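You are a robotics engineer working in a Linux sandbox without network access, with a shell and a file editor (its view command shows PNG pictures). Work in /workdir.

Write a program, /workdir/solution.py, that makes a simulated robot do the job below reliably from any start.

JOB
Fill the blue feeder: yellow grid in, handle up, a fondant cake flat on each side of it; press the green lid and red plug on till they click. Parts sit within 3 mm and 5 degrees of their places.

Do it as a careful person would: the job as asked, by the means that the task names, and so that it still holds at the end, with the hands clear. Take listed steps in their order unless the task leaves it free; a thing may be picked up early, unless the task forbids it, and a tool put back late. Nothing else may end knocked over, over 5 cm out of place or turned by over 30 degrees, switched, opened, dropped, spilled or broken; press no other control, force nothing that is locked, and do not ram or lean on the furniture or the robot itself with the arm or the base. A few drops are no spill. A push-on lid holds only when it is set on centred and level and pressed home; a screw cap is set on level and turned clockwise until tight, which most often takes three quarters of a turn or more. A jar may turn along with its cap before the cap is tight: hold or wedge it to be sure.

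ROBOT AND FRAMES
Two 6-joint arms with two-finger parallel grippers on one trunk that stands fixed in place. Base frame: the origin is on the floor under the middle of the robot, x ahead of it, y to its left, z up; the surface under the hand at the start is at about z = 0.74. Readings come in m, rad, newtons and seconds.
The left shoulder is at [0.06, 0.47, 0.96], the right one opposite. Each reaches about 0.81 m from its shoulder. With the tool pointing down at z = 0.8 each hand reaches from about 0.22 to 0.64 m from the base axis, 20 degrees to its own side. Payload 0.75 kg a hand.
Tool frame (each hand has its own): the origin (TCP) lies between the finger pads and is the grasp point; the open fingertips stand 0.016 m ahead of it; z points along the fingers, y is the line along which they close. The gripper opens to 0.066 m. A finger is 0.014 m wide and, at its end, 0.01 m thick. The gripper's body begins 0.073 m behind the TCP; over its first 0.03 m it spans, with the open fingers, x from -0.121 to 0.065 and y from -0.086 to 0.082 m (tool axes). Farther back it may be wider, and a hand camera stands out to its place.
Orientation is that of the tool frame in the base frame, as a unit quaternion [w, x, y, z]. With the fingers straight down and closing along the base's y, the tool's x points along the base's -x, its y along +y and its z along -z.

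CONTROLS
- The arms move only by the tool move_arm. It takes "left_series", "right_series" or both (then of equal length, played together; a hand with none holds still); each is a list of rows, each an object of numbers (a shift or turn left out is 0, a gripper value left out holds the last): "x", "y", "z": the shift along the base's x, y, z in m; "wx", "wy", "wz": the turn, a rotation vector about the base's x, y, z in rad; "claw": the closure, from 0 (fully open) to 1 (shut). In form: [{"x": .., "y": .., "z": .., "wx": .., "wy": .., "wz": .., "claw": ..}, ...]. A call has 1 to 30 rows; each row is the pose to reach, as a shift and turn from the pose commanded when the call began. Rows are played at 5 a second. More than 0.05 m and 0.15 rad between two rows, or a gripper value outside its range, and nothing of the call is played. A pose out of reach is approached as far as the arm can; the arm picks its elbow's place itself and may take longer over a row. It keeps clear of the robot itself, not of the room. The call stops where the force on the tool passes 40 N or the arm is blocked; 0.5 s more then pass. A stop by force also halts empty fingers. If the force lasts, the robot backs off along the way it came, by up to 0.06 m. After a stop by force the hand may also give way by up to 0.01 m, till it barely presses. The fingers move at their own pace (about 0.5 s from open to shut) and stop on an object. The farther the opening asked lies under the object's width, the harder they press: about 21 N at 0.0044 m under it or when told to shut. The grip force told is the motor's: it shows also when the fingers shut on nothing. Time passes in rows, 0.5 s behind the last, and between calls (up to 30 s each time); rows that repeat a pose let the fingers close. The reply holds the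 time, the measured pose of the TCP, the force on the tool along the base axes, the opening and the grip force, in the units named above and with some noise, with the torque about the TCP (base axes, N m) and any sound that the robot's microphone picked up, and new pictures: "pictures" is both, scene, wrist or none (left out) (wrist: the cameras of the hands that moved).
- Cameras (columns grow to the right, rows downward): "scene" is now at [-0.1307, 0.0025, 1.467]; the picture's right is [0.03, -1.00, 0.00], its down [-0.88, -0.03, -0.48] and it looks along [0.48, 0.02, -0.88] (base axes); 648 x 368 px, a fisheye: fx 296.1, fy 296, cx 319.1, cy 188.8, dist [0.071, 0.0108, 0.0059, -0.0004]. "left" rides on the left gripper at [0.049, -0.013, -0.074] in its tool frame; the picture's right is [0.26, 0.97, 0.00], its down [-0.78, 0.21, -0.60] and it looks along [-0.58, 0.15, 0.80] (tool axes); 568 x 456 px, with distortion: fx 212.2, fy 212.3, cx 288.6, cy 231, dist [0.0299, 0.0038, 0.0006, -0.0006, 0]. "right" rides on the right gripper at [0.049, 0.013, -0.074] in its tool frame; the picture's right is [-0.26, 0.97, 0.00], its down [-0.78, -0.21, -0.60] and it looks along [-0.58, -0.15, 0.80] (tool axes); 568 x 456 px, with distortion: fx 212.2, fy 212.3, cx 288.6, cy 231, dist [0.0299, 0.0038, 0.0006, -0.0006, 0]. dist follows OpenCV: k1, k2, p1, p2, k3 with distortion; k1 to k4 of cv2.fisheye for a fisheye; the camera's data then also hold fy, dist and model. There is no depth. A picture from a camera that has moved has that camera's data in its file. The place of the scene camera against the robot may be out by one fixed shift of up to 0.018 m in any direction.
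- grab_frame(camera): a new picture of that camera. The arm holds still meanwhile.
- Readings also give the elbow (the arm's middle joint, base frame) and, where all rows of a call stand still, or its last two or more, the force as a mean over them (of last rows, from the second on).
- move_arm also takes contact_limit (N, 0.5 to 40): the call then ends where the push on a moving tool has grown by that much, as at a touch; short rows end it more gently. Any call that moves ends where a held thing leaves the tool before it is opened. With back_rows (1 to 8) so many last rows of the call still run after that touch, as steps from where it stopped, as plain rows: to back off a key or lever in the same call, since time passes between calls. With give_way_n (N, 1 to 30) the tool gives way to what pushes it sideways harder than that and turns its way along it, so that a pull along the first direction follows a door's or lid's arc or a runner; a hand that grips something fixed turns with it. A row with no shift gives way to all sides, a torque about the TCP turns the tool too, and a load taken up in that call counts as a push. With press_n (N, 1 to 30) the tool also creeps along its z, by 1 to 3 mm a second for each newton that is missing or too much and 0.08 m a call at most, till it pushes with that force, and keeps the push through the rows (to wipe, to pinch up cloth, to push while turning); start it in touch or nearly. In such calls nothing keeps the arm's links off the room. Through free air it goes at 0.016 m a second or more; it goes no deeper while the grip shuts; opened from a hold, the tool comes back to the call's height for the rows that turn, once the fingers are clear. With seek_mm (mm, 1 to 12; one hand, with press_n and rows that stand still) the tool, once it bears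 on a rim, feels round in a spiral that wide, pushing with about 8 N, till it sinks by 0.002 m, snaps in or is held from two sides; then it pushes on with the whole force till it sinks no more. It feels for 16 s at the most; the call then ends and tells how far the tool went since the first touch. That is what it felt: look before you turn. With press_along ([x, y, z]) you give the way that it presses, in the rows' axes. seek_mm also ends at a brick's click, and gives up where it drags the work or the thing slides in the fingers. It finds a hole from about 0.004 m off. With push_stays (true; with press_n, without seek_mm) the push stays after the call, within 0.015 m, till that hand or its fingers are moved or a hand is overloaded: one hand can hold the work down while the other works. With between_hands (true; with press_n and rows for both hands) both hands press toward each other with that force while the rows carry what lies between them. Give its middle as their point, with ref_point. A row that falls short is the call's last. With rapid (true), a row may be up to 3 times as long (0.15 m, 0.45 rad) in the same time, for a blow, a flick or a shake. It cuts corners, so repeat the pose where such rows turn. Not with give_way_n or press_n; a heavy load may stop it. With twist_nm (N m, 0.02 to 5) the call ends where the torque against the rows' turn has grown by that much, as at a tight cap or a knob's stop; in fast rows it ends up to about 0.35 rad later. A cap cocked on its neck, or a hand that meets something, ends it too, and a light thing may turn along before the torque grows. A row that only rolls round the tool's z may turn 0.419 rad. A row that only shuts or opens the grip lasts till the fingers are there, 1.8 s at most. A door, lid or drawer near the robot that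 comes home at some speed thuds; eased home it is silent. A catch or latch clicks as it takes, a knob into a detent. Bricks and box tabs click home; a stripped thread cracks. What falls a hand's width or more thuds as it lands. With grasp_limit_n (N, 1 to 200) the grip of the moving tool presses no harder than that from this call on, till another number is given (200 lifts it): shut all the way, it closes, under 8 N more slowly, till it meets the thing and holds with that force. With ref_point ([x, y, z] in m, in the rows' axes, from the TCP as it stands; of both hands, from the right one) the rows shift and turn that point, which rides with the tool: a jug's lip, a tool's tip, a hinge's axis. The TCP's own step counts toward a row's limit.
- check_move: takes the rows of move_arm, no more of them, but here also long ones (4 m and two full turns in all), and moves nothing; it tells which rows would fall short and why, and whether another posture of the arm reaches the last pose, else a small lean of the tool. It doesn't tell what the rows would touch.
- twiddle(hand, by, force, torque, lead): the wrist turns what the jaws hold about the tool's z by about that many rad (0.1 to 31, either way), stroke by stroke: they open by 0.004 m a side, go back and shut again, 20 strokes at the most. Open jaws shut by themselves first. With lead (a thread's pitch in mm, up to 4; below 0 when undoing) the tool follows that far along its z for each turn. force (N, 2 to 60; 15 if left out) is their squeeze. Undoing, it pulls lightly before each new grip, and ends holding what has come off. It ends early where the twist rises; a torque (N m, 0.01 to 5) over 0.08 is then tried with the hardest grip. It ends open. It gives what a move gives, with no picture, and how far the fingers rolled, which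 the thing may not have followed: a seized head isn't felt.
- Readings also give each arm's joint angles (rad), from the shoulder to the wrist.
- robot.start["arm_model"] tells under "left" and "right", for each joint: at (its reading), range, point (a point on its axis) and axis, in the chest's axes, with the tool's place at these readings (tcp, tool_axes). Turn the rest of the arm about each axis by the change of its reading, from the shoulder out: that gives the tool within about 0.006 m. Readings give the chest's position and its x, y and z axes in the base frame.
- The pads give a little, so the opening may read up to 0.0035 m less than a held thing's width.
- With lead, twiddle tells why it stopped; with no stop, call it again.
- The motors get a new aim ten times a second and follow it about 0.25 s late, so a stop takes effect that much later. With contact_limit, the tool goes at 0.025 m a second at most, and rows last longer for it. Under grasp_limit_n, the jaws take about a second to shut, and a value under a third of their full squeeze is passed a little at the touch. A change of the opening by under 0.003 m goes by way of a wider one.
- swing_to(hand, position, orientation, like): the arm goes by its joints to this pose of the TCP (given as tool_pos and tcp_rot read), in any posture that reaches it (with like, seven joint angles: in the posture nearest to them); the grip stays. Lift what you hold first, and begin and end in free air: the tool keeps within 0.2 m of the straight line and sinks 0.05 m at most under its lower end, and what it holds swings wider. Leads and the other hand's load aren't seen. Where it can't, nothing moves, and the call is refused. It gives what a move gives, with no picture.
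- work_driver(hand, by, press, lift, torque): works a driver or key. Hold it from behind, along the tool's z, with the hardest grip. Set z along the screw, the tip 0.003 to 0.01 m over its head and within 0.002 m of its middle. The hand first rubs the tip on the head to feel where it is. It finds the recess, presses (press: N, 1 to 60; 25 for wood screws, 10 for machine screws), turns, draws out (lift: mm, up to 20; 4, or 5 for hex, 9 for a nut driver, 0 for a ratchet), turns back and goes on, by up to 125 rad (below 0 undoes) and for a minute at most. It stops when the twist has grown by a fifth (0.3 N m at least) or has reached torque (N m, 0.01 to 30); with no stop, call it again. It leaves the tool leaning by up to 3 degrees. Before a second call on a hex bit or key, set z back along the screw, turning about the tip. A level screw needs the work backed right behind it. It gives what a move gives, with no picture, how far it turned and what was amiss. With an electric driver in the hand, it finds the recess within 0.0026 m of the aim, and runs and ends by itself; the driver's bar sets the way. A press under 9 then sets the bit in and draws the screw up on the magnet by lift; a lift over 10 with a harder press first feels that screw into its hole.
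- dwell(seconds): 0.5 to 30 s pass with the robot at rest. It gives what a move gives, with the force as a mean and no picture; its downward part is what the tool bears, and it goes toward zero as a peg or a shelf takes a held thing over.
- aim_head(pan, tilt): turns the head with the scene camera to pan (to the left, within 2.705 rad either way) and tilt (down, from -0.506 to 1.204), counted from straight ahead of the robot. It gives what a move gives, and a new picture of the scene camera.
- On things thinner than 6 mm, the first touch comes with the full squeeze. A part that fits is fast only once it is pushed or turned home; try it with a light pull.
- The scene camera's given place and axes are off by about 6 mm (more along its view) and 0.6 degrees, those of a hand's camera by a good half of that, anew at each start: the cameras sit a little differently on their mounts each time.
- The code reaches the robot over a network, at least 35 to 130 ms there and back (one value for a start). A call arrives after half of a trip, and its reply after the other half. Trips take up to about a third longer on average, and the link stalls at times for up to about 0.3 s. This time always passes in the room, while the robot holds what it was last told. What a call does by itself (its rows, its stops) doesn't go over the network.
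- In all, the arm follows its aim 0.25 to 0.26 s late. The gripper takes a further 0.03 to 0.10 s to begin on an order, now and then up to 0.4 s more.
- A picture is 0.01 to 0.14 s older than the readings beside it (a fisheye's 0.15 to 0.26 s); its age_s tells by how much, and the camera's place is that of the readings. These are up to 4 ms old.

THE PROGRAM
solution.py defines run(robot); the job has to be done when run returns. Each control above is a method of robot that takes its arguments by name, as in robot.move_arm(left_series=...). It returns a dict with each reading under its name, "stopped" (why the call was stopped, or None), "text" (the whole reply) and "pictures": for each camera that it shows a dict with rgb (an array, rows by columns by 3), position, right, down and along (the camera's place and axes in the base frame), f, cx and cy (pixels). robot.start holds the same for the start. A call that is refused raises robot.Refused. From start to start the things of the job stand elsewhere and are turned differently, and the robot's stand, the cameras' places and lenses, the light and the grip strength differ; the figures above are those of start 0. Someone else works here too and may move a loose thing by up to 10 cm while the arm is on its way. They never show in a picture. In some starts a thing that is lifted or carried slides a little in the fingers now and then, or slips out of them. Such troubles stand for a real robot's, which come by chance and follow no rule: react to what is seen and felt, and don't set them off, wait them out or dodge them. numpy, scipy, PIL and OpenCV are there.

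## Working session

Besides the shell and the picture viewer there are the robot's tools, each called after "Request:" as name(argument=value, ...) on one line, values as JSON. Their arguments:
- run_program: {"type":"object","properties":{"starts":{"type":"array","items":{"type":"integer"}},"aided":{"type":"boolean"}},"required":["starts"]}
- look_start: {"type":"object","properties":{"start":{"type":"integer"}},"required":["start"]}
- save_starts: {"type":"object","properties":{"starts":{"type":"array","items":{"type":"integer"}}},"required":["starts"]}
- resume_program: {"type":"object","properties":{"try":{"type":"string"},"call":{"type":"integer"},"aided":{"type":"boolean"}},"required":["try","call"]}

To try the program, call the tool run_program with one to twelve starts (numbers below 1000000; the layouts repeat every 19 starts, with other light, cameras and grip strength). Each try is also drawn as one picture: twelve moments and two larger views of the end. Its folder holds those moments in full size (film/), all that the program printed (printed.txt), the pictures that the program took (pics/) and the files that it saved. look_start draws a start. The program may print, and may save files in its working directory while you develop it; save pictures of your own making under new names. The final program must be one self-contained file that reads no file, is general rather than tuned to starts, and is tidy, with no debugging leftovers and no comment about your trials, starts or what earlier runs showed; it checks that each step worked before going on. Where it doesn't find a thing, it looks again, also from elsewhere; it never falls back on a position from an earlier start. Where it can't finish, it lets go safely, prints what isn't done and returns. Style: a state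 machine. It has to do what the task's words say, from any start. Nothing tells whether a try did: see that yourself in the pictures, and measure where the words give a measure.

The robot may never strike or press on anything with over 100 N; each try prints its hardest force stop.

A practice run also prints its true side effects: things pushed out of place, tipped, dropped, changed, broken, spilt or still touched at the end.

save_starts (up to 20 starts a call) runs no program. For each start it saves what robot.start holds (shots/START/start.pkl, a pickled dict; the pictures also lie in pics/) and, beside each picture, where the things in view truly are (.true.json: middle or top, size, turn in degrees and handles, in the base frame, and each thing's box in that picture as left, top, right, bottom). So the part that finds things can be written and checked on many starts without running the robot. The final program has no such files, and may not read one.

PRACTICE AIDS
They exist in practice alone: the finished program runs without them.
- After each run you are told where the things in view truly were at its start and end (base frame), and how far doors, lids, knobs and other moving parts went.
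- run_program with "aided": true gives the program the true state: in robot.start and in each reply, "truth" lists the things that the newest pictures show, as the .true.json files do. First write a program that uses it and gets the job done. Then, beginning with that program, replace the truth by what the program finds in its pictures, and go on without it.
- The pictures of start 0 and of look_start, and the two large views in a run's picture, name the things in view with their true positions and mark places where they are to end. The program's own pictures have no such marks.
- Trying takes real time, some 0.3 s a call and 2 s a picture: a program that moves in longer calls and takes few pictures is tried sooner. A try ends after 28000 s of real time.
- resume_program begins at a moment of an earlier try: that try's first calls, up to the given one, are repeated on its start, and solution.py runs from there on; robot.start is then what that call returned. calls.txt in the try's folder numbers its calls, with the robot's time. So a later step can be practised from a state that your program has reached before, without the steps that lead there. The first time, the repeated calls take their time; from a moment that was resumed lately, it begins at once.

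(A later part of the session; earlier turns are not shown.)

```bash
cd /workdir && cat dev/p7_plan.py dev/p8_rig.py
```

```text
# ------------------------------------------------------------------ planning

Step = collections.namedtuple('Step', 'part host seats round grip_height grip_width entry')
STEPS = (
    Step(GRID, FEEDER, [flat_pose(0, 0, 3 * MM)], False, 32 * MM, 4 * MM, 51 * MM),
    *(Step(cake, FEEDER, [flat_pose(0, side * 31.5 * MM, 5.7 * MM) for side in (-1, 1)], False, 34 * MM, 42 * MM, 48.3 * MM)
      for cake in CAKES),
    Step(LID, FEEDER, [flat_pose(0, 0, 46 * MM)], False, 21 * MM, 37 * MM, 8 * MM),
    Step(PLUG, LID, [flat_pose(0, 0, 20 * MM)], True, 18 * MM, 30 * MM, 8 * MM),
)
Plan = collections.namedtuple('Plan', 'cost side grip seat')
PLATFORM_EDGE, PLATFORM_TOP = 0.185, 0.835
BACK_OF_BENCH, BACK_HEIGHT = 0.68, 1.0
CLUTTER_HEIGHT = 0.022


def hand_rotation(heading, tilt):
    """Fingers down, leaning by tilt toward the heading, with the camera behind them."""
    return turn(UP * heading) @ turn([0, -tilt, 0]) @ np.diag([-1.0, 1.0, -1.0])


def raised(place, height):
    return pose(place[:3, 3] + UP * height, place[:3, :3])


def hand_balls(opening):
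    """Balls (x, y, z, radius) that enclose a hand from a little behind its fingertips, in its frame."""
    half = opening / MM / 2
    chains = [((0, side * (half + 7), -20, 10), (0, side * (half + 14), -65, 18), 3) for side in (-1, 1)] + [
        ((-4, -68, -102, 20), (-4, 68, -102, 20), 5), ((42, 0, -100, 21), (-55, 0, -120, 25), 2),
        ((-98, 0, -115, 30), (-4, 0, -140, 42), 2), ((-4, 0, -175, 40), (-4, 0, -210, 40), 2)]
    return np.vstack([np.linspace(*chain) for chain in chains]) * MM


def moved_balls(place, balls):
    return np.c_[apply(place, balls[:, :3]), balls[:, 3]]


def gap_between(balls, others):
    return (np.linalg.norm(balls[:, None, :3] - others[:, :3], axis=2) - balls[:, 3:] - others[:, 3]).min()


class Planner:
    """Chooses grips, viewpoints and paths from what is believed of the scene."""

    def __init__(self, belief):
        self.belief, self.arms = belief, belief.arms

    def strain(self, side, joints):
        """How awkward a posture is; infinite if the arm can't work in it."""
        if joints is None:
            return np.inf
        arm = self.arms[side]
        stretch = np.linalg.norm(arm.wrist(arm.forward(joints)) - arm.shoulder)
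        margin = min((joints - arm.limits[:, 0]).min(), (arm.limits[:, 1] - joints).min())
        if stretch > 0.598 or joints[4] < 0.22 or margin < 0.05:
            return np.inf
        excess = np.array([(stretch - 0.55) / 0.02, (0.6 - joints[4]) / 0.15, (0.3 - margin) / 0.1])
        return (np.maximum(excess, 0) ** 2).sum() + 0.3 * joints[3] ** 2

    def balls(self, side, joints, opening=OPEN):
        """Balls round a hand, its forearm and what it holds."""
        arm, hand = self.arms[side], self.belief.hand_at(side, joints)
        forearm = np.linspace(arm.wrist(arm.forward(joints)), arm.elbow(joints), 6)[1:]
        groups = [moved_balls(hand, hand_balls(opening)), np.c_[forearm, np.full(5, 0.042)]]
        for name in self.belief.held_by(side):
            shape = SHAPES[name]
            base = [(x * shape.half_length, y * shape.half_width, 0, 0) for x in (-1, 0, 1) for y in (-1, 0, 1)]
            groups.append(moved_balls(hand @ self.belief.values[name], np.array(base)))
        return np.vstack(groups)

    def obstacles(self, without=()):
        """The parts that no hand holds, as (base frame to box frame, half sizes)."""
        return [(inverse(self.belief.place(name) @ pose(UP * SHAPES[name].height / 2)),
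                 np.array([SHAPES[name].half_length, SHAPES[name].half_width, SHAPES[name].height / 2]))
                for name, parent in self.belief.parents.items() if parent not in SIDES and name not in without]

    @staticmethod
    def gap(balls, obstacles, floor=TABLE):
        """The least distance from the balls to the obstacles, the table and the robot's own platform."""
        centres = balls[:, :3]
        gaps = [centres[:, 2] - floor, np.maximum(centres[:, 0] - PLATFORM_EDGE, centres[:, 2] - PLATFORM_TOP)]
        for to_box, half in obstacles:
            beyond = np.abs(apply(to_box, centres)) - half
            gaps.append(np.linalg.norm(np.maximum(beyond, 0), axis=1) + np.minimum(beyond.max(1), 0))
        return (np.min(gaps, axis=0) - balls[:, 3]).min()

    @staticmethod
    def overhang(balls):
        """How far the balls reach to the back of the bench, where tall things may stand."""
        return max(0.0, np.minimum(balls[:, 0] - BACK_OF_BENCH, BACK_HEIGHT - balls[:, 2]).max() + 0.03)

    def effort(self, side, hand, opening, obstacles, rise):
        """The cost of working with the hand at that pose and of coming down to it from above."""
        cost = max(self.strain(side, self.belief.joints_for(side, raised(hand, up))) for up in (0, rise))
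        if np.isfinite(cost):
            balls = moved_balls(hand, hand_balls(opening))
            gap = self.gap(balls[[1, 2, *range(4, len(balls))]], obstacles)
            cost += (max(0, 0.02 - gap) / 0.005) ** 2 + (self.overhang(balls) / 0.02) ** 2 if gap > 0 else np.inf
        return cost

    def best_seat(self, step, side, grip, seats, obstacles):
        """Of the seats, in any of their equivalent turns, the easiest with this grip, and its cost."""
        turns = [flat_pose(0, 0, 0, yaw * DEG) for yaw in range(0, 360, 20 if step.round else 180)]
        host = self.belief.place(step.host)
        options = [(self.effort(side, host @ seat @ turned @ grip, step.grip_width, obstacles, step.entry + 0.03),
                    seat @ turned) for seat in seats for turned in turns]
        return min(options, key=lambda option: option[0])

    def plan(self, step, seats):
        """The easiest way to take a part to one of the seats with one grip, or None."""
        part, obstacles = self.belief.place(step.part), self.obstacles([step.part])
        headings = range(0, 360, 15 if step.part in (LID, PLUG) else 180)
        best = Plan(np.inf, None, None, None)
        for tilt, side in itertools.product((0, 10, -10, 15, 20, 25, 30, 35, 40, 45), SIDES):
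            grips = [pose(UP * step.grip_height, hand_rotation(heading * DEG, tilt * DEG)) for heading in headings]
            picks = [(tilt / 14) ** 2 + self.effort(side, part @ grip, step.grip_width + 0.016, obstacles, 0.06)
                     for grip in grips]
            for index in np.argsort(picks)[:1 if step.round else None]:
                if picks[index] < best.cost:
                    cost, seat = self.best_seat(step, side, grips[index], seats, obstacles)
                    if picks[index] + cost < best.cost:
                        best = Plan(picks[index] + cost, side, grips[index], seat)
        return best if best.side else None

    def viewpoint(self, side, target, others):
        """Joints from which that hand's camera sees round the target, clear of the other arm's balls; or None."""
        centre, obstacles, options = target[:3, 3], self.obstacles(), []
        rim = apply(target, [(x, y, 0) for x in (-0.058, 0, 0.058) for y in (-0.066, 0, 0.066)])
        for distance, elevation, heading in itertools.product((0.22, 0.26, 0.3, 0.35), (32, 42, 52), range(0, 360, 15)):
            elevation, heading = elevation * DEG, heading * DEG
            eye = centre - distance * turn(UP * heading) @ [np.cos(elevation), 0, -np.sin(elevation)]
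            rotation = hand_rotation(heading, 76 * DEG - elevation)
            joints = self.belief.joints_for(side, pose(eye - rotation @ self.belief.mounts[side][:3, 3], rotation))
            cost = 0.3 * self.strain(side, joints)
            if np.isfinite(cost):
                balls = self.balls(side, joints)
                room = min(gap_between(balls, others), self.gap(balls, obstacles, TABLE + CLUTTER_HEIGHT))
                if room > 0.035 and not self.overhang(balls):
                    lines = np.linspace(eye, rim, 20)[:-2, :, None]
                    hidden = (np.linalg.norm(lines - others[:, :3], axis=3) < others[:, 3]).any((0, 2)).mean()
                    cost += (distance / 0.12) ** 2 + 8 * hidden + (max(0, 0.06 - room) / 0.015) ** 2
                    cost += np.cos(2 * (heading - yaw_of(target))) ** 2 + abs(elevation / DEG - 42) / 15
                    options.append((cost + (np.abs(joints - self.arms[side].joints).max() > 0.15), joints))
        return min(options, key=lambda option: option[0])[1] if options else None

    def route(self, side, goal):
        """A path in joints to the goal, lifted at the shoulder wherever it would come near something."""
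        start, obstacles = self.arms[side].joints, self.obstacles()
        path = np.linspace(start, goal, 2 + int(np.abs(goal - start).max() / 0.05))
        shoulder, lifts = np.eye(6)[1], np.zeros(len(path))
        for index, joints in enumerate(path):
            while lifts[index] < 0.7 and self.gap(self.balls(side, joints - shoulder * lifts[index]), obstacles,
                                                  TABLE + CLUTTER_HEIGHT) < 0.022:
                lifts[index] += 0.015
        apart = np.abs(np.subtract.outer(np.arange(len(path)), np.arange(len(path))))
        lifts = np.maximum((lifts - 0.02 * np.maximum(apart - 1, 0)).max(1), 0)
        return [*(path - np.outer(lifts, shoulder)), goal]

# ------------------------------------------------------------------ moving and looking

class Trouble(Exception):
    """Something that makes the present try at a step pointless."""


def other(side):
    return SIDES[side == 'left']


class Rig:
    """Moves the arms by their joints, making up for friction, and keeps the belief up to date."""

    ROW = np.array([0.025, 0.09])  # the longest shift and turn of a row

    def __init__(self, robot):
        self.robot = robot
        self.arms = {side: Arm(side, robot.start) for side in SIDES}
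        self.belief = Belief(self.arms)
        self.planner = Planner(self.belief)
        self.whites, self.views, self.calibrated = {}, {}, set()
        self.clicks = 0
        self._take(robot.start)
        self.belief.set_scene_camera(self.views['scene'].read_pose)
        self.calibrate()

    def _take(self, reply):
        for side, arm in self.arms.items():
            before = arm.joints
            arm.read(reply)
            self.belief.arm_moved(side, arm.joints - before)
        self.views = {camera: View(picture, self.whites.get(camera))
                      for camera, picture in (reply.get('pictures') or {}).items()}
        self.whites.update({camera: view.white for camera, view in self.views.items()})
        self.clicks += 'click' in reply['text'].lower()
        return reply

    def calibrate(self):
        """Finds where the hand cameras sit, if that isn't known yet and the newest pictures show it."""
        for side in set(SIDES) & set(self.views) - self.calibrated:
            mount = calibrate_mount(self.views[side], side, self.arms[side].opening)
            if mount is not None:
                self.belief.set_mount(side, mount)
                self.calibrated.add(side)

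    def aim_head(self, pan, tilt):
        self._take(self.robot.aim_head(pan=pan, tilt=tilt))
        self.belief.set_scene_camera(self.views['scene'].read_pose)

    # -- moving

    def follow(self, side, path, pace=1.0, **options):
        """Takes the arm through these readings of its joints. Returns why it stopped short, or None."""
        arm = self.arms[side]
        joints, play, aims = arm.joints, arm.play, []
        for goal in path:
            change = goal - joints
            lead = np.where(np.abs(change) > 1e-3, np.sign(change) * PLAY, play)
            step = difference(arm.forward(goal + lead), arm.forward(joints + play))
            count = np.ceil(max(*np.linalg.norm(step.reshape(2, 3), axis=1) / self.ROW / pace,
                                np.abs(change).max() / 0.12, 1))
            aims += list(np.linspace(joints + play, goal + lead, int(count) + 1)[1:])
            joints, play = goal, lead
        last = aims[-2] if len(aims) > 1 else arm.joints + arm.play
        aims = aims[:-1] + [0.25 * last + 0.75 * aims[-1], aims[-1], aims[-1]]
        origin = arm.forward(arm.joints + arm.play)
        for first in range(0, len(aims), 28):
            tools = [arm.forward(aim) for aim in aims[first:first + 28]]
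            rows = [dict(zip(('x', 'y', 'z', 'wx', 'wy', 'wz'), map(float, difference(tool, origin)))) for tool in tools]
            stopped = self._take(self.robot.move_arm(**{side + '_series': rows}, **options))['stopped']
            origin = tools[-1]
            if stopped:
                arm.play = np.zeros(6)
                trace('STOPPED', stopped)  #dev
                return stopped
        arm.play = play
        return None

    def joints_for(self, side, hand):
        joints = self.belief.joints_for(side, hand)
        if joints is None:
            raise Trouble('a pose is out of reach')
        return joints

    def glide(self, side, hand, pace=0.5, **options):
        """Takes the hand to a pose along a straight line."""
        start = self.belief.place(side)
        step = difference(hand, start)
        parts = np.linspace(0, 1, 2 + int(np.linalg.norm(step[:3]) / 0.02))[1:]
        return self.follow(side, [self.joints_for(side, nudged(start, step * part)) for part in parts], pace, **options)

    def rise(self, side, height):
        return self.glide(side, raised(self.belief.place(side), height))

    def settle(self, side, hand):
        """Comes to a pose from just above, each joint turning the way it would on the way down."""
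        goal = self.joints_for(side, hand)
        descent = goal - self.joints_for(side, raised(hand, 9 * MM))
        ways = np.where(np.abs(descent) > 1e-3, np.sign(descent), np.where(self.arms[side].play < 0, -1, 1))
        above = goal - ways * np.maximum(np.abs(descent), 3e-3)
        above = np.where((self.arms[side].joints - above) * ways < 0, self.arms[side].joints, above)
        return self.follow(side, [above, goal], 0.5)

    def travel(self, side, goal):
        """Goes round the parts to a posture; the other hand makes way if it must."""
        path = self.planner.route(side, goal)
        partner = self.planner.balls(other(side), self.arms[other(side)].joints)
        if min(gap_between(self.planner.balls(side, joints), partner) for joints in path[1:]) < 0.025:
            self.park(other(side))
        return self.follow(side, path)

    def park(self, side):
        sign = 1 if side == 'left' else -1
        goal = self.joints_for(side, pose((0.36, 0.55 * sign, 0.98), hand_rotation(-sign * 30 * DEG, 0)))
        return self.follow(side, self.planner.route(side, goal))

    def set_opening(self, side, opening):
        row = {'claw': float(np.clip(1 - opening / OPEN, 0, 1))}
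        self._take(self.robot.move_arm(**{side + '_series': [row]}))

    def press(self, side, force, seconds, **options):
        """Pushes straight down with that force."""
        reply = self.robot.move_arm(**{side + '_series': [{'z': 0.0}] * int(seconds * 5)},
                                    press_n=force, press_along=[0, 0, -1], **options)
        trace('PRESS', reply['text'])  #dev
        self._take(reply)

    # -- looking

    def snap(self, cameras):
        """Takes new pictures with these cameras, the arms at rest."""
        hands = [camera for camera in cameras if camera in SIDES]
        which = 'wrist' if 'scene' not in cameras else 'both' if hands else 'scene'
        self._take(self.robot.move_arm(**{side + '_series': [{'z': 0.0}] for side in hands or SIDES[:1]}, pictures=which))
        self.belief.loosen('scene', variances(0.1, 0.01))

    def look(self, cameras, *names):
        """Brings the parts up to date from new pictures. Returns for each the cameras that saw it."""
        self.snap(cameras)
        seen = {name: set() for name in names}
        for camera, name in itertools.product(cameras, names):
            sighting = self.belief.sight(camera, self.views[camera], name) if name in self.belief.parents else None
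            surprise = -1  #dev
            if sighting and sighting.support > 0.5 and sighting.edges > 25:
                self.belief.fuse(camera, name, sighting)
                surprise = self.belief.surprise  #dev
                seen[name].add(camera)
            note(camera, name, sighting, surprise)  #dev
        overlay(self, cameras, names)  #dev
        return seen
```

```bash
cd /workdir && cat dev/p9_job.py dev/hooks.py dev/lib.py dev/ov.py dev/t7.py
```

```text
# ------------------------------------------------------------------ the job

class Job:
    """The state machine. Each state is a method that returns the next state, or None at the end."""

    def __init__(self, robot):
        self.rig = Rig(robot)
        self.belief, self.planner = self.rig.belief, self.rig.planner
        self.todo = list(STEPS)
        self.seats = {}
        self.step = self.plan = None

    def run(self):
        state = self.survey
        while state:
            trace('==', state.__name__, self.step.part if self.step else '')  #dev
            checkpoint(self, state)  #dev
            state = state()

    # -- helpers

    @property
    def side(self):
        return self.plan.side

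    def free_seats(self, step):
        return [seat for seat in step.seats
                if not any(np.allclose(seat[:3, 3], taken[:3, 3]) for taken in self.seats.values())]

    def grip_pose(self, height=0.0):
        return raised(self.belief.place(self.step.part) @ self.plan.grip, height)

    def seat_pose(self, height=0.0):
        """The pose of the hand at which the held part is that far above its seat."""
        seat = self.belief.place(self.step.host) @ self.plan.seat
        return raised(seat, height) @ inverse(self.belief.values[self.step.part])

    def offset(self, step, seat):
        """The shift and turn of a part from its seat, in its host's axes."""
        offset = difference(inverse(self.belief.place(step.host)) @ self.belief.place(step.part), seat)
        offset[5] *= not step.round
        return offset

    # -- states

    def survey(self):
        for side in SIDES:
            self.rig.park(side)
        self.rig.aim_head(0.05, 0.95)
        for name in SHAPES:
            if not self.belief.search('scene', self.rig.views['scene'], name):
                trace('missing', name)  #dev
        return self.choose

    def choose(self):
        if not self.todo:
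            return self.finish
        if [step.part for step in self.todo[:2]] == list(CAKES):
            pairs = [[(self.planner.plan(step, [seat]), step) for step, seat in zip(self.todo, order)]
                     for order in itertools.permutations(self.todo[0].seats)]
            pair = min(pairs, key=lambda pair: sum(plan.cost if plan else 1e3 for plan, _ in pair))
            self.plan, self.step = min(pair, key=lambda entry: entry[0].cost if entry[0] else 1e3)
        else:
            self.step = self.todo[0]
            self.plan = self.planner.plan(self.step, self.free_seats(self.step))
        trace('plan', self.step.part, self.side, round(self.plan.cost, 1), 'tilt', round(-np.arcsin(self.plan.grip[2, 0]) / DEG))  #dev
        return self.approach

    def approach(self):
        rig, side, part = self.rig, self.side, self.step.part
        rig.set_opening(side, self.step.grip_width + 0.018)
        rig.travel(side, rig.joints_for(side, self.grip_pose(0.06)))
        rig.look([side, 'scene'], part, self.step.host)
        rig.glide(side, self.grip_pose(0.025))
        rig.look([side], part)
        rig.settle(side, self.grip_pose(0.018))
        rig.glide(side, self.grip_pose(), 0.3)
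        rig.look([side], part)
        trace('grip error', show(difference(self.belief.place(side), self.grip_pose())))  #dev
        if np.linalg.norm(difference(self.belief.place(side), self.grip_pose())[:3]) > 1.5 * MM:
            rig.settle(side, self.grip_pose())
            trace('grip error', show(difference(self.belief.place(side), self.grip_pose())))  #dev
        return self.grasp

    def grasp(self):
        rig, side, part = self.rig, self.side, self.step.part
        rig.set_opening(side, 0)
        trace('width', rig.arms[side].opening)  #dev
        self.belief.put(part, self.belief.place(part), side, variances(2, 3))
        rig.rise(side, 0.03)
        rig.look([side, 'scene'], part)
        trace('in hand', show(difference(self.belief.values[part], inverse(self.plan.grip))))  #dev
        return self.carry

    def carry(self):
        rig, side, step = self.rig, self.side, self.step
        above = rig.joints_for(side, self.seat_pose(step.entry + 0.03))
        rig.travel(side, above)
        holder = np.vstack([self.planner.balls(side, joints, step.grip_width)
                            for joints in (above, rig.joints_for(side, self.seat_pose()))])
        target = raised(self.belief.place(step.host) @ self.plan.seat, step.entry)
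        viewpoint = self.planner.viewpoint(other(side), target, holder)
        rig.follow(other(side), self.planner.route(other(side), viewpoint))
        self.belief.loosen(step.part, variances(0.5, 1))
        rig.look([side, other(side), 'scene'], step.part, step.host)
        trace('in hand', show(difference(self.belief.values[step.part], inverse(self.plan.grip))))  #dev
        return self.align

    def align(self):
        rig, side, step = self.rig, self.side, self.step
        height = step.entry + 5 * MM
        rig.glide(side, self.seat_pose(height + 2 * MM), 0.3)
        for _ in range(5):
            rig.look([side, other(side), 'scene'], step.part, step.host)
            offset = self.offset(step, raised(self.plan.seat, height))
            trace('offset', show(offset))  #dev
            if (np.abs(offset) < np.array([0.5 * MM, 0.5 * MM, 3 * MM, 1.5 * DEG, 1.5 * DEG, 0.4 * DEG])).all():
                break
            rig.settle(side, self.seat_pose(height))
        return self.lower

    def lower(self):
        rig, side, step = self.rig, self.side, self.step
        if step.entry > 0.02:
            rig.glide(side, self.seat_pose(step.entry - 0.012), 0.2)
            rig.look([side, other(side), 'scene'], step.part, step.host)
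            trace('offset', show(self.offset(step, self.plan.seat)))  #dev
        rig.glide(side, self.seat_pose(-1 * MM), 0.2)
        self.belief.loosen(step.host, variances((1, 1, 0), (0, 0, 1)))
        self.belief.loosen(step.part, variances(0.5, 1))
        rig.look([side, other(side), 'scene'], step.part, step.host)
        trace('offset', show(self.offset(step, self.plan.seat)), 'clicks', rig.clicks)  #dev
        return self.press if step.part in (LID, PLUG) else self.release

    def press(self):
        rig, side, step = self.rig, self.side, self.step
        clicks = rig.clicks
        for force in (8, 15, 25):
            rig.press(side, force, 4)
            self.belief.loosen(step.host, variances((1, 1, 0), (0, 0, 1)))
            self.belief.loosen(step.part, variances(2, 2))
            rig.look([side, other(side), 'scene'], step.part, step.host)
            trace('offset', show(self.offset(step, self.plan.seat)), 'clicks', rig.clicks)  #dev
            if rig.clicks > clicks:
                break
        return self.release

    def release(self):
        rig, side, step = self.rig, self.side, self.step
        rig.set_opening(side, step.grip_width + (3 * MM if step.part in CAKES else 12 * MM))
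        self.belief.put(step.part, self.belief.place(step.part), step.host, variances(2, 2))
        rig.rise(side, 0.07)
        self.belief.loosen(step.host, variances((1, 1, 0), (0, 0, 1)))
        rig.look([side, other(side), 'scene'], step.host, step.part)
        trace('FINAL offset', step.part, show(self.offset(step, self.plan.seat)), 'clicks', rig.clicks)  #dev
        self.seats[step.part] = self.plan.seat
        self.todo.remove(step)
        return self.choose

    def finish(self):
        for side in SIDES:
            self.rig.park(side)


def run(robot):
    Job(robot).run()

# ------------------------------------------------------------------ development hooks
import pickle, traceback, os
LOG, LINES, NOTES = [], [], []
TN = {'fondant feeder': FEEDER, 'bee grid': GRID, 'feeder lid': LID, 'vent plug': PLUG, 'fondant cake': 'cake'}
def show(d): return '[' + ' '.join('%.1f' % v for v in np.r_[d[:3] / MM, d[3:] / DEG]) + ']'
def trace(*a):
    LINES.append(f'{len(LOG) - 1:3d} ' + ' '.join(map(str, a)))
def checkpoint(job, state): pass
def note(camera, name, s, surprise):
    NOTES.append(f'{camera[0]}:{name[:4]} ' + (f'{s.support:.2f}/{s.edges}/{surprise:.0f}' if s else '-'))
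def overlay(rig, cameras, names):
    trace('   see', '  '.join(NOTES)); NOTES.clear()
    b = rig.belief
    LOG[-1][3].update(bodies={c: [(n, p) for n, (_, p) in zip(*b.bodies(c))] for c in cameras},
                      places={n: b.place(n) for n in [*b.parents, *SIDES]}, names=names,
                      belief=pickle.dumps((b.values, b.parents, b.mounts, b.cov)))
class Recorder:
    def __init__(s, robot):
        s._r, s.start, s.Refused = robot, robot.start, robot.Refused
        LOG.append(('start', {}, robot.start, {}))
    def __getattr__(s, name):
        def call(**kw):
            rep = getattr(s._r, name)(**kw)
            LOG.append((name, kw, rep, {}))
            extra = [l for l in rep['text'].split('\n') if not l.startswith(('left', 'right', 'chest', 'head', 't:'))]
            if extra: trace('   TEXT', ' | '.join(extra)[:300])
            return rep
        return call
_run = run
def run(robot):
    try:
        _run(Recorder(robot))
    except Exception:
        trace(traceback.format_exc()); print(traceback.format_exc()[-600:])
    finally:
        open('trace.txt', 'w').write('\n'.join(LINES) + '\n')
        pickle.dump(LOG, open('log.pkl', 'wb'))
        print('; '.join(l.split('FINAL offset')[1] for l in LINES if 'FINAL' in l))
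import sys,pickle,json,time,glob
for f in ('p1_geom','p2_shapes','p2b_parts','p3_view','p4_search','p5_arm','p6_belief','p7_plan'): exec(compile(open(f'/workdir/dev/{f}.py').read(),f,'exec'))
sys.path.insert(0,"/workdir/dev"); from mont import *
np.set_printoptions(precision=2,suppress=True,linewidth=200)
TN={'fondant feeder':FEEDER,'bee grid':GRID,'feeder lid':LID,'vent plug':PLUG,'fondant cake':'cake'}
def draw(view,bodies,s=2,g=.8):
    im=cv2.resize((255*(view.rgb/255)**g).astype(np.uint8),None,fx=s,fy=s,interpolation=cv2.INTER_CUBIC)
    for i in range(len(bodies)):
        try: pts,px,n,k=expected_edges(view,bodies,i)
        except Exception: continue
        for p,kk in zip(px,k): cv2.circle(im,tuple(np.round(((p+.5)*s-.5)*8).astype(int)),7,[(255,0,255),(0,255,255),(255,0,0)][kk],-1,cv2.LINE_AA,3)
    return im
exec(open('/workdir/dev/lib.py').read())
# usage: ov.py run calls(comma) [cams] [crop px] [scale]
log=pickle.load(open(f'runs/{sys.argv[1]}/log.pkl','rb'))
cams=sys.argv[3] if len(sys.argv)>3 else 'lrs'
ims=[]
for i in map(int,sys.argv[2].split(',')):
    name,kw,rep,ex=log[i]
    for c,p in (rep.get('pictures') or {}).items():
        if c[0] not in cams: continue
        v=View(p); b=ex.get('bodies',{}).get(c,[]); bodies=[(SHAPES[n],q) for n,q in b]
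        s=4 if c=='scene' else 1.5
        if 'raw' in sys.argv: bodies=[]
        im=draw(v,bodies,s)
        pts=[v.project(q[:3,3]) for n,q in b if n==ex['names'][0]]
        cx,cy=(pts[0]*s if pts else np.array(im.shape[1::-1])/2)
        W,H=620,520
        x0=int(np.clip(cx-W/2,0,im.shape[1]-W)); y0=int(np.clip(cy-H/2,0,im.shape[0]-H))
        ims.append(lab(im[y0:y0+H,x0:x0+W],f'{i}{c}'))
montage(ims,'my/a.png',3)
exec(open('/workdir/dev/lib.py').read())
def setup(i):
    s=pickle.load(open(f'shots/{i}/start.pkl','rb'))
    arms={h:Arm(h,s) for h in SIDES}; B=Belief(arms)
    T={(t['name'],tuple(t['centre'])):t for c in('scene','left','right') for t in json.load(open(f'shots/{i}/pics/000_{c}.true.json'))['things'] if t['name'] in TN}
    cakes=list(CAKES)
    for t in T.values():
        n=TN[t['name']]; n=cakes.pop(0) if n=='cake' else n
        B.put(n,flat_pose(*t['centre'][:2],TABLE,t['yaw']*DEG),None,variances(1,1))
    return B,Planner(B)
if __name__=='__main__':
  for i in map(int,sys.argv[1:]):
    B,P=setup(i); out=f'{i}: '; t0=time.time(); taken=[]
    for st in STEPS:
        seats=[s for s in st.seats if not any(np.allclose(s[:3,3],t) for t in taken)]
        p=P.plan(st,seats)
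        if p is None: out+=f'| {st.part[:4]} NONE '; B.put(st.part,B.place(st.host)@seats[0],st.host,variances(1,1)); taken.append(seats[0][:3,3]); continue
        taken.append(p.seat[:3,3])
        hand=B.place(st.host)@p.seat@p.grip
        others=np.vstack([P.balls(p.side,B.joints_for(p.side,raised(hand,u))) for u in (0,st.entry+.03)])
        o=SIDES[p.side=='left']; tg=raised(B.place(st.host)@p.seat,st.entry)
        q=P.viewpoint(o,tg,others)
        if q is None: v='NOVIEW'
        else:
            d=(B.hand_at(o,q)@B.mounts[o])[:3,3]-tg[:3,3]; v=f'v{np.linalg.norm(d):.2f}/{np.arcsin(unit(d)[2])/DEG:.0f}/{np.arctan2(d[1],d[0])/DEG:.0f}'
        out+=f'| {st.part[:4]} {p.side[0]} c{p.cost:.0f} t{np.arcsin(p.grip[2,0])/DEG:.0f} {v} '
        B.put(st.part,B.place(st.host)@p.seat,st.host,variances(1,1))
    print(out,'%.1fs'%(time.time()-t0))
```

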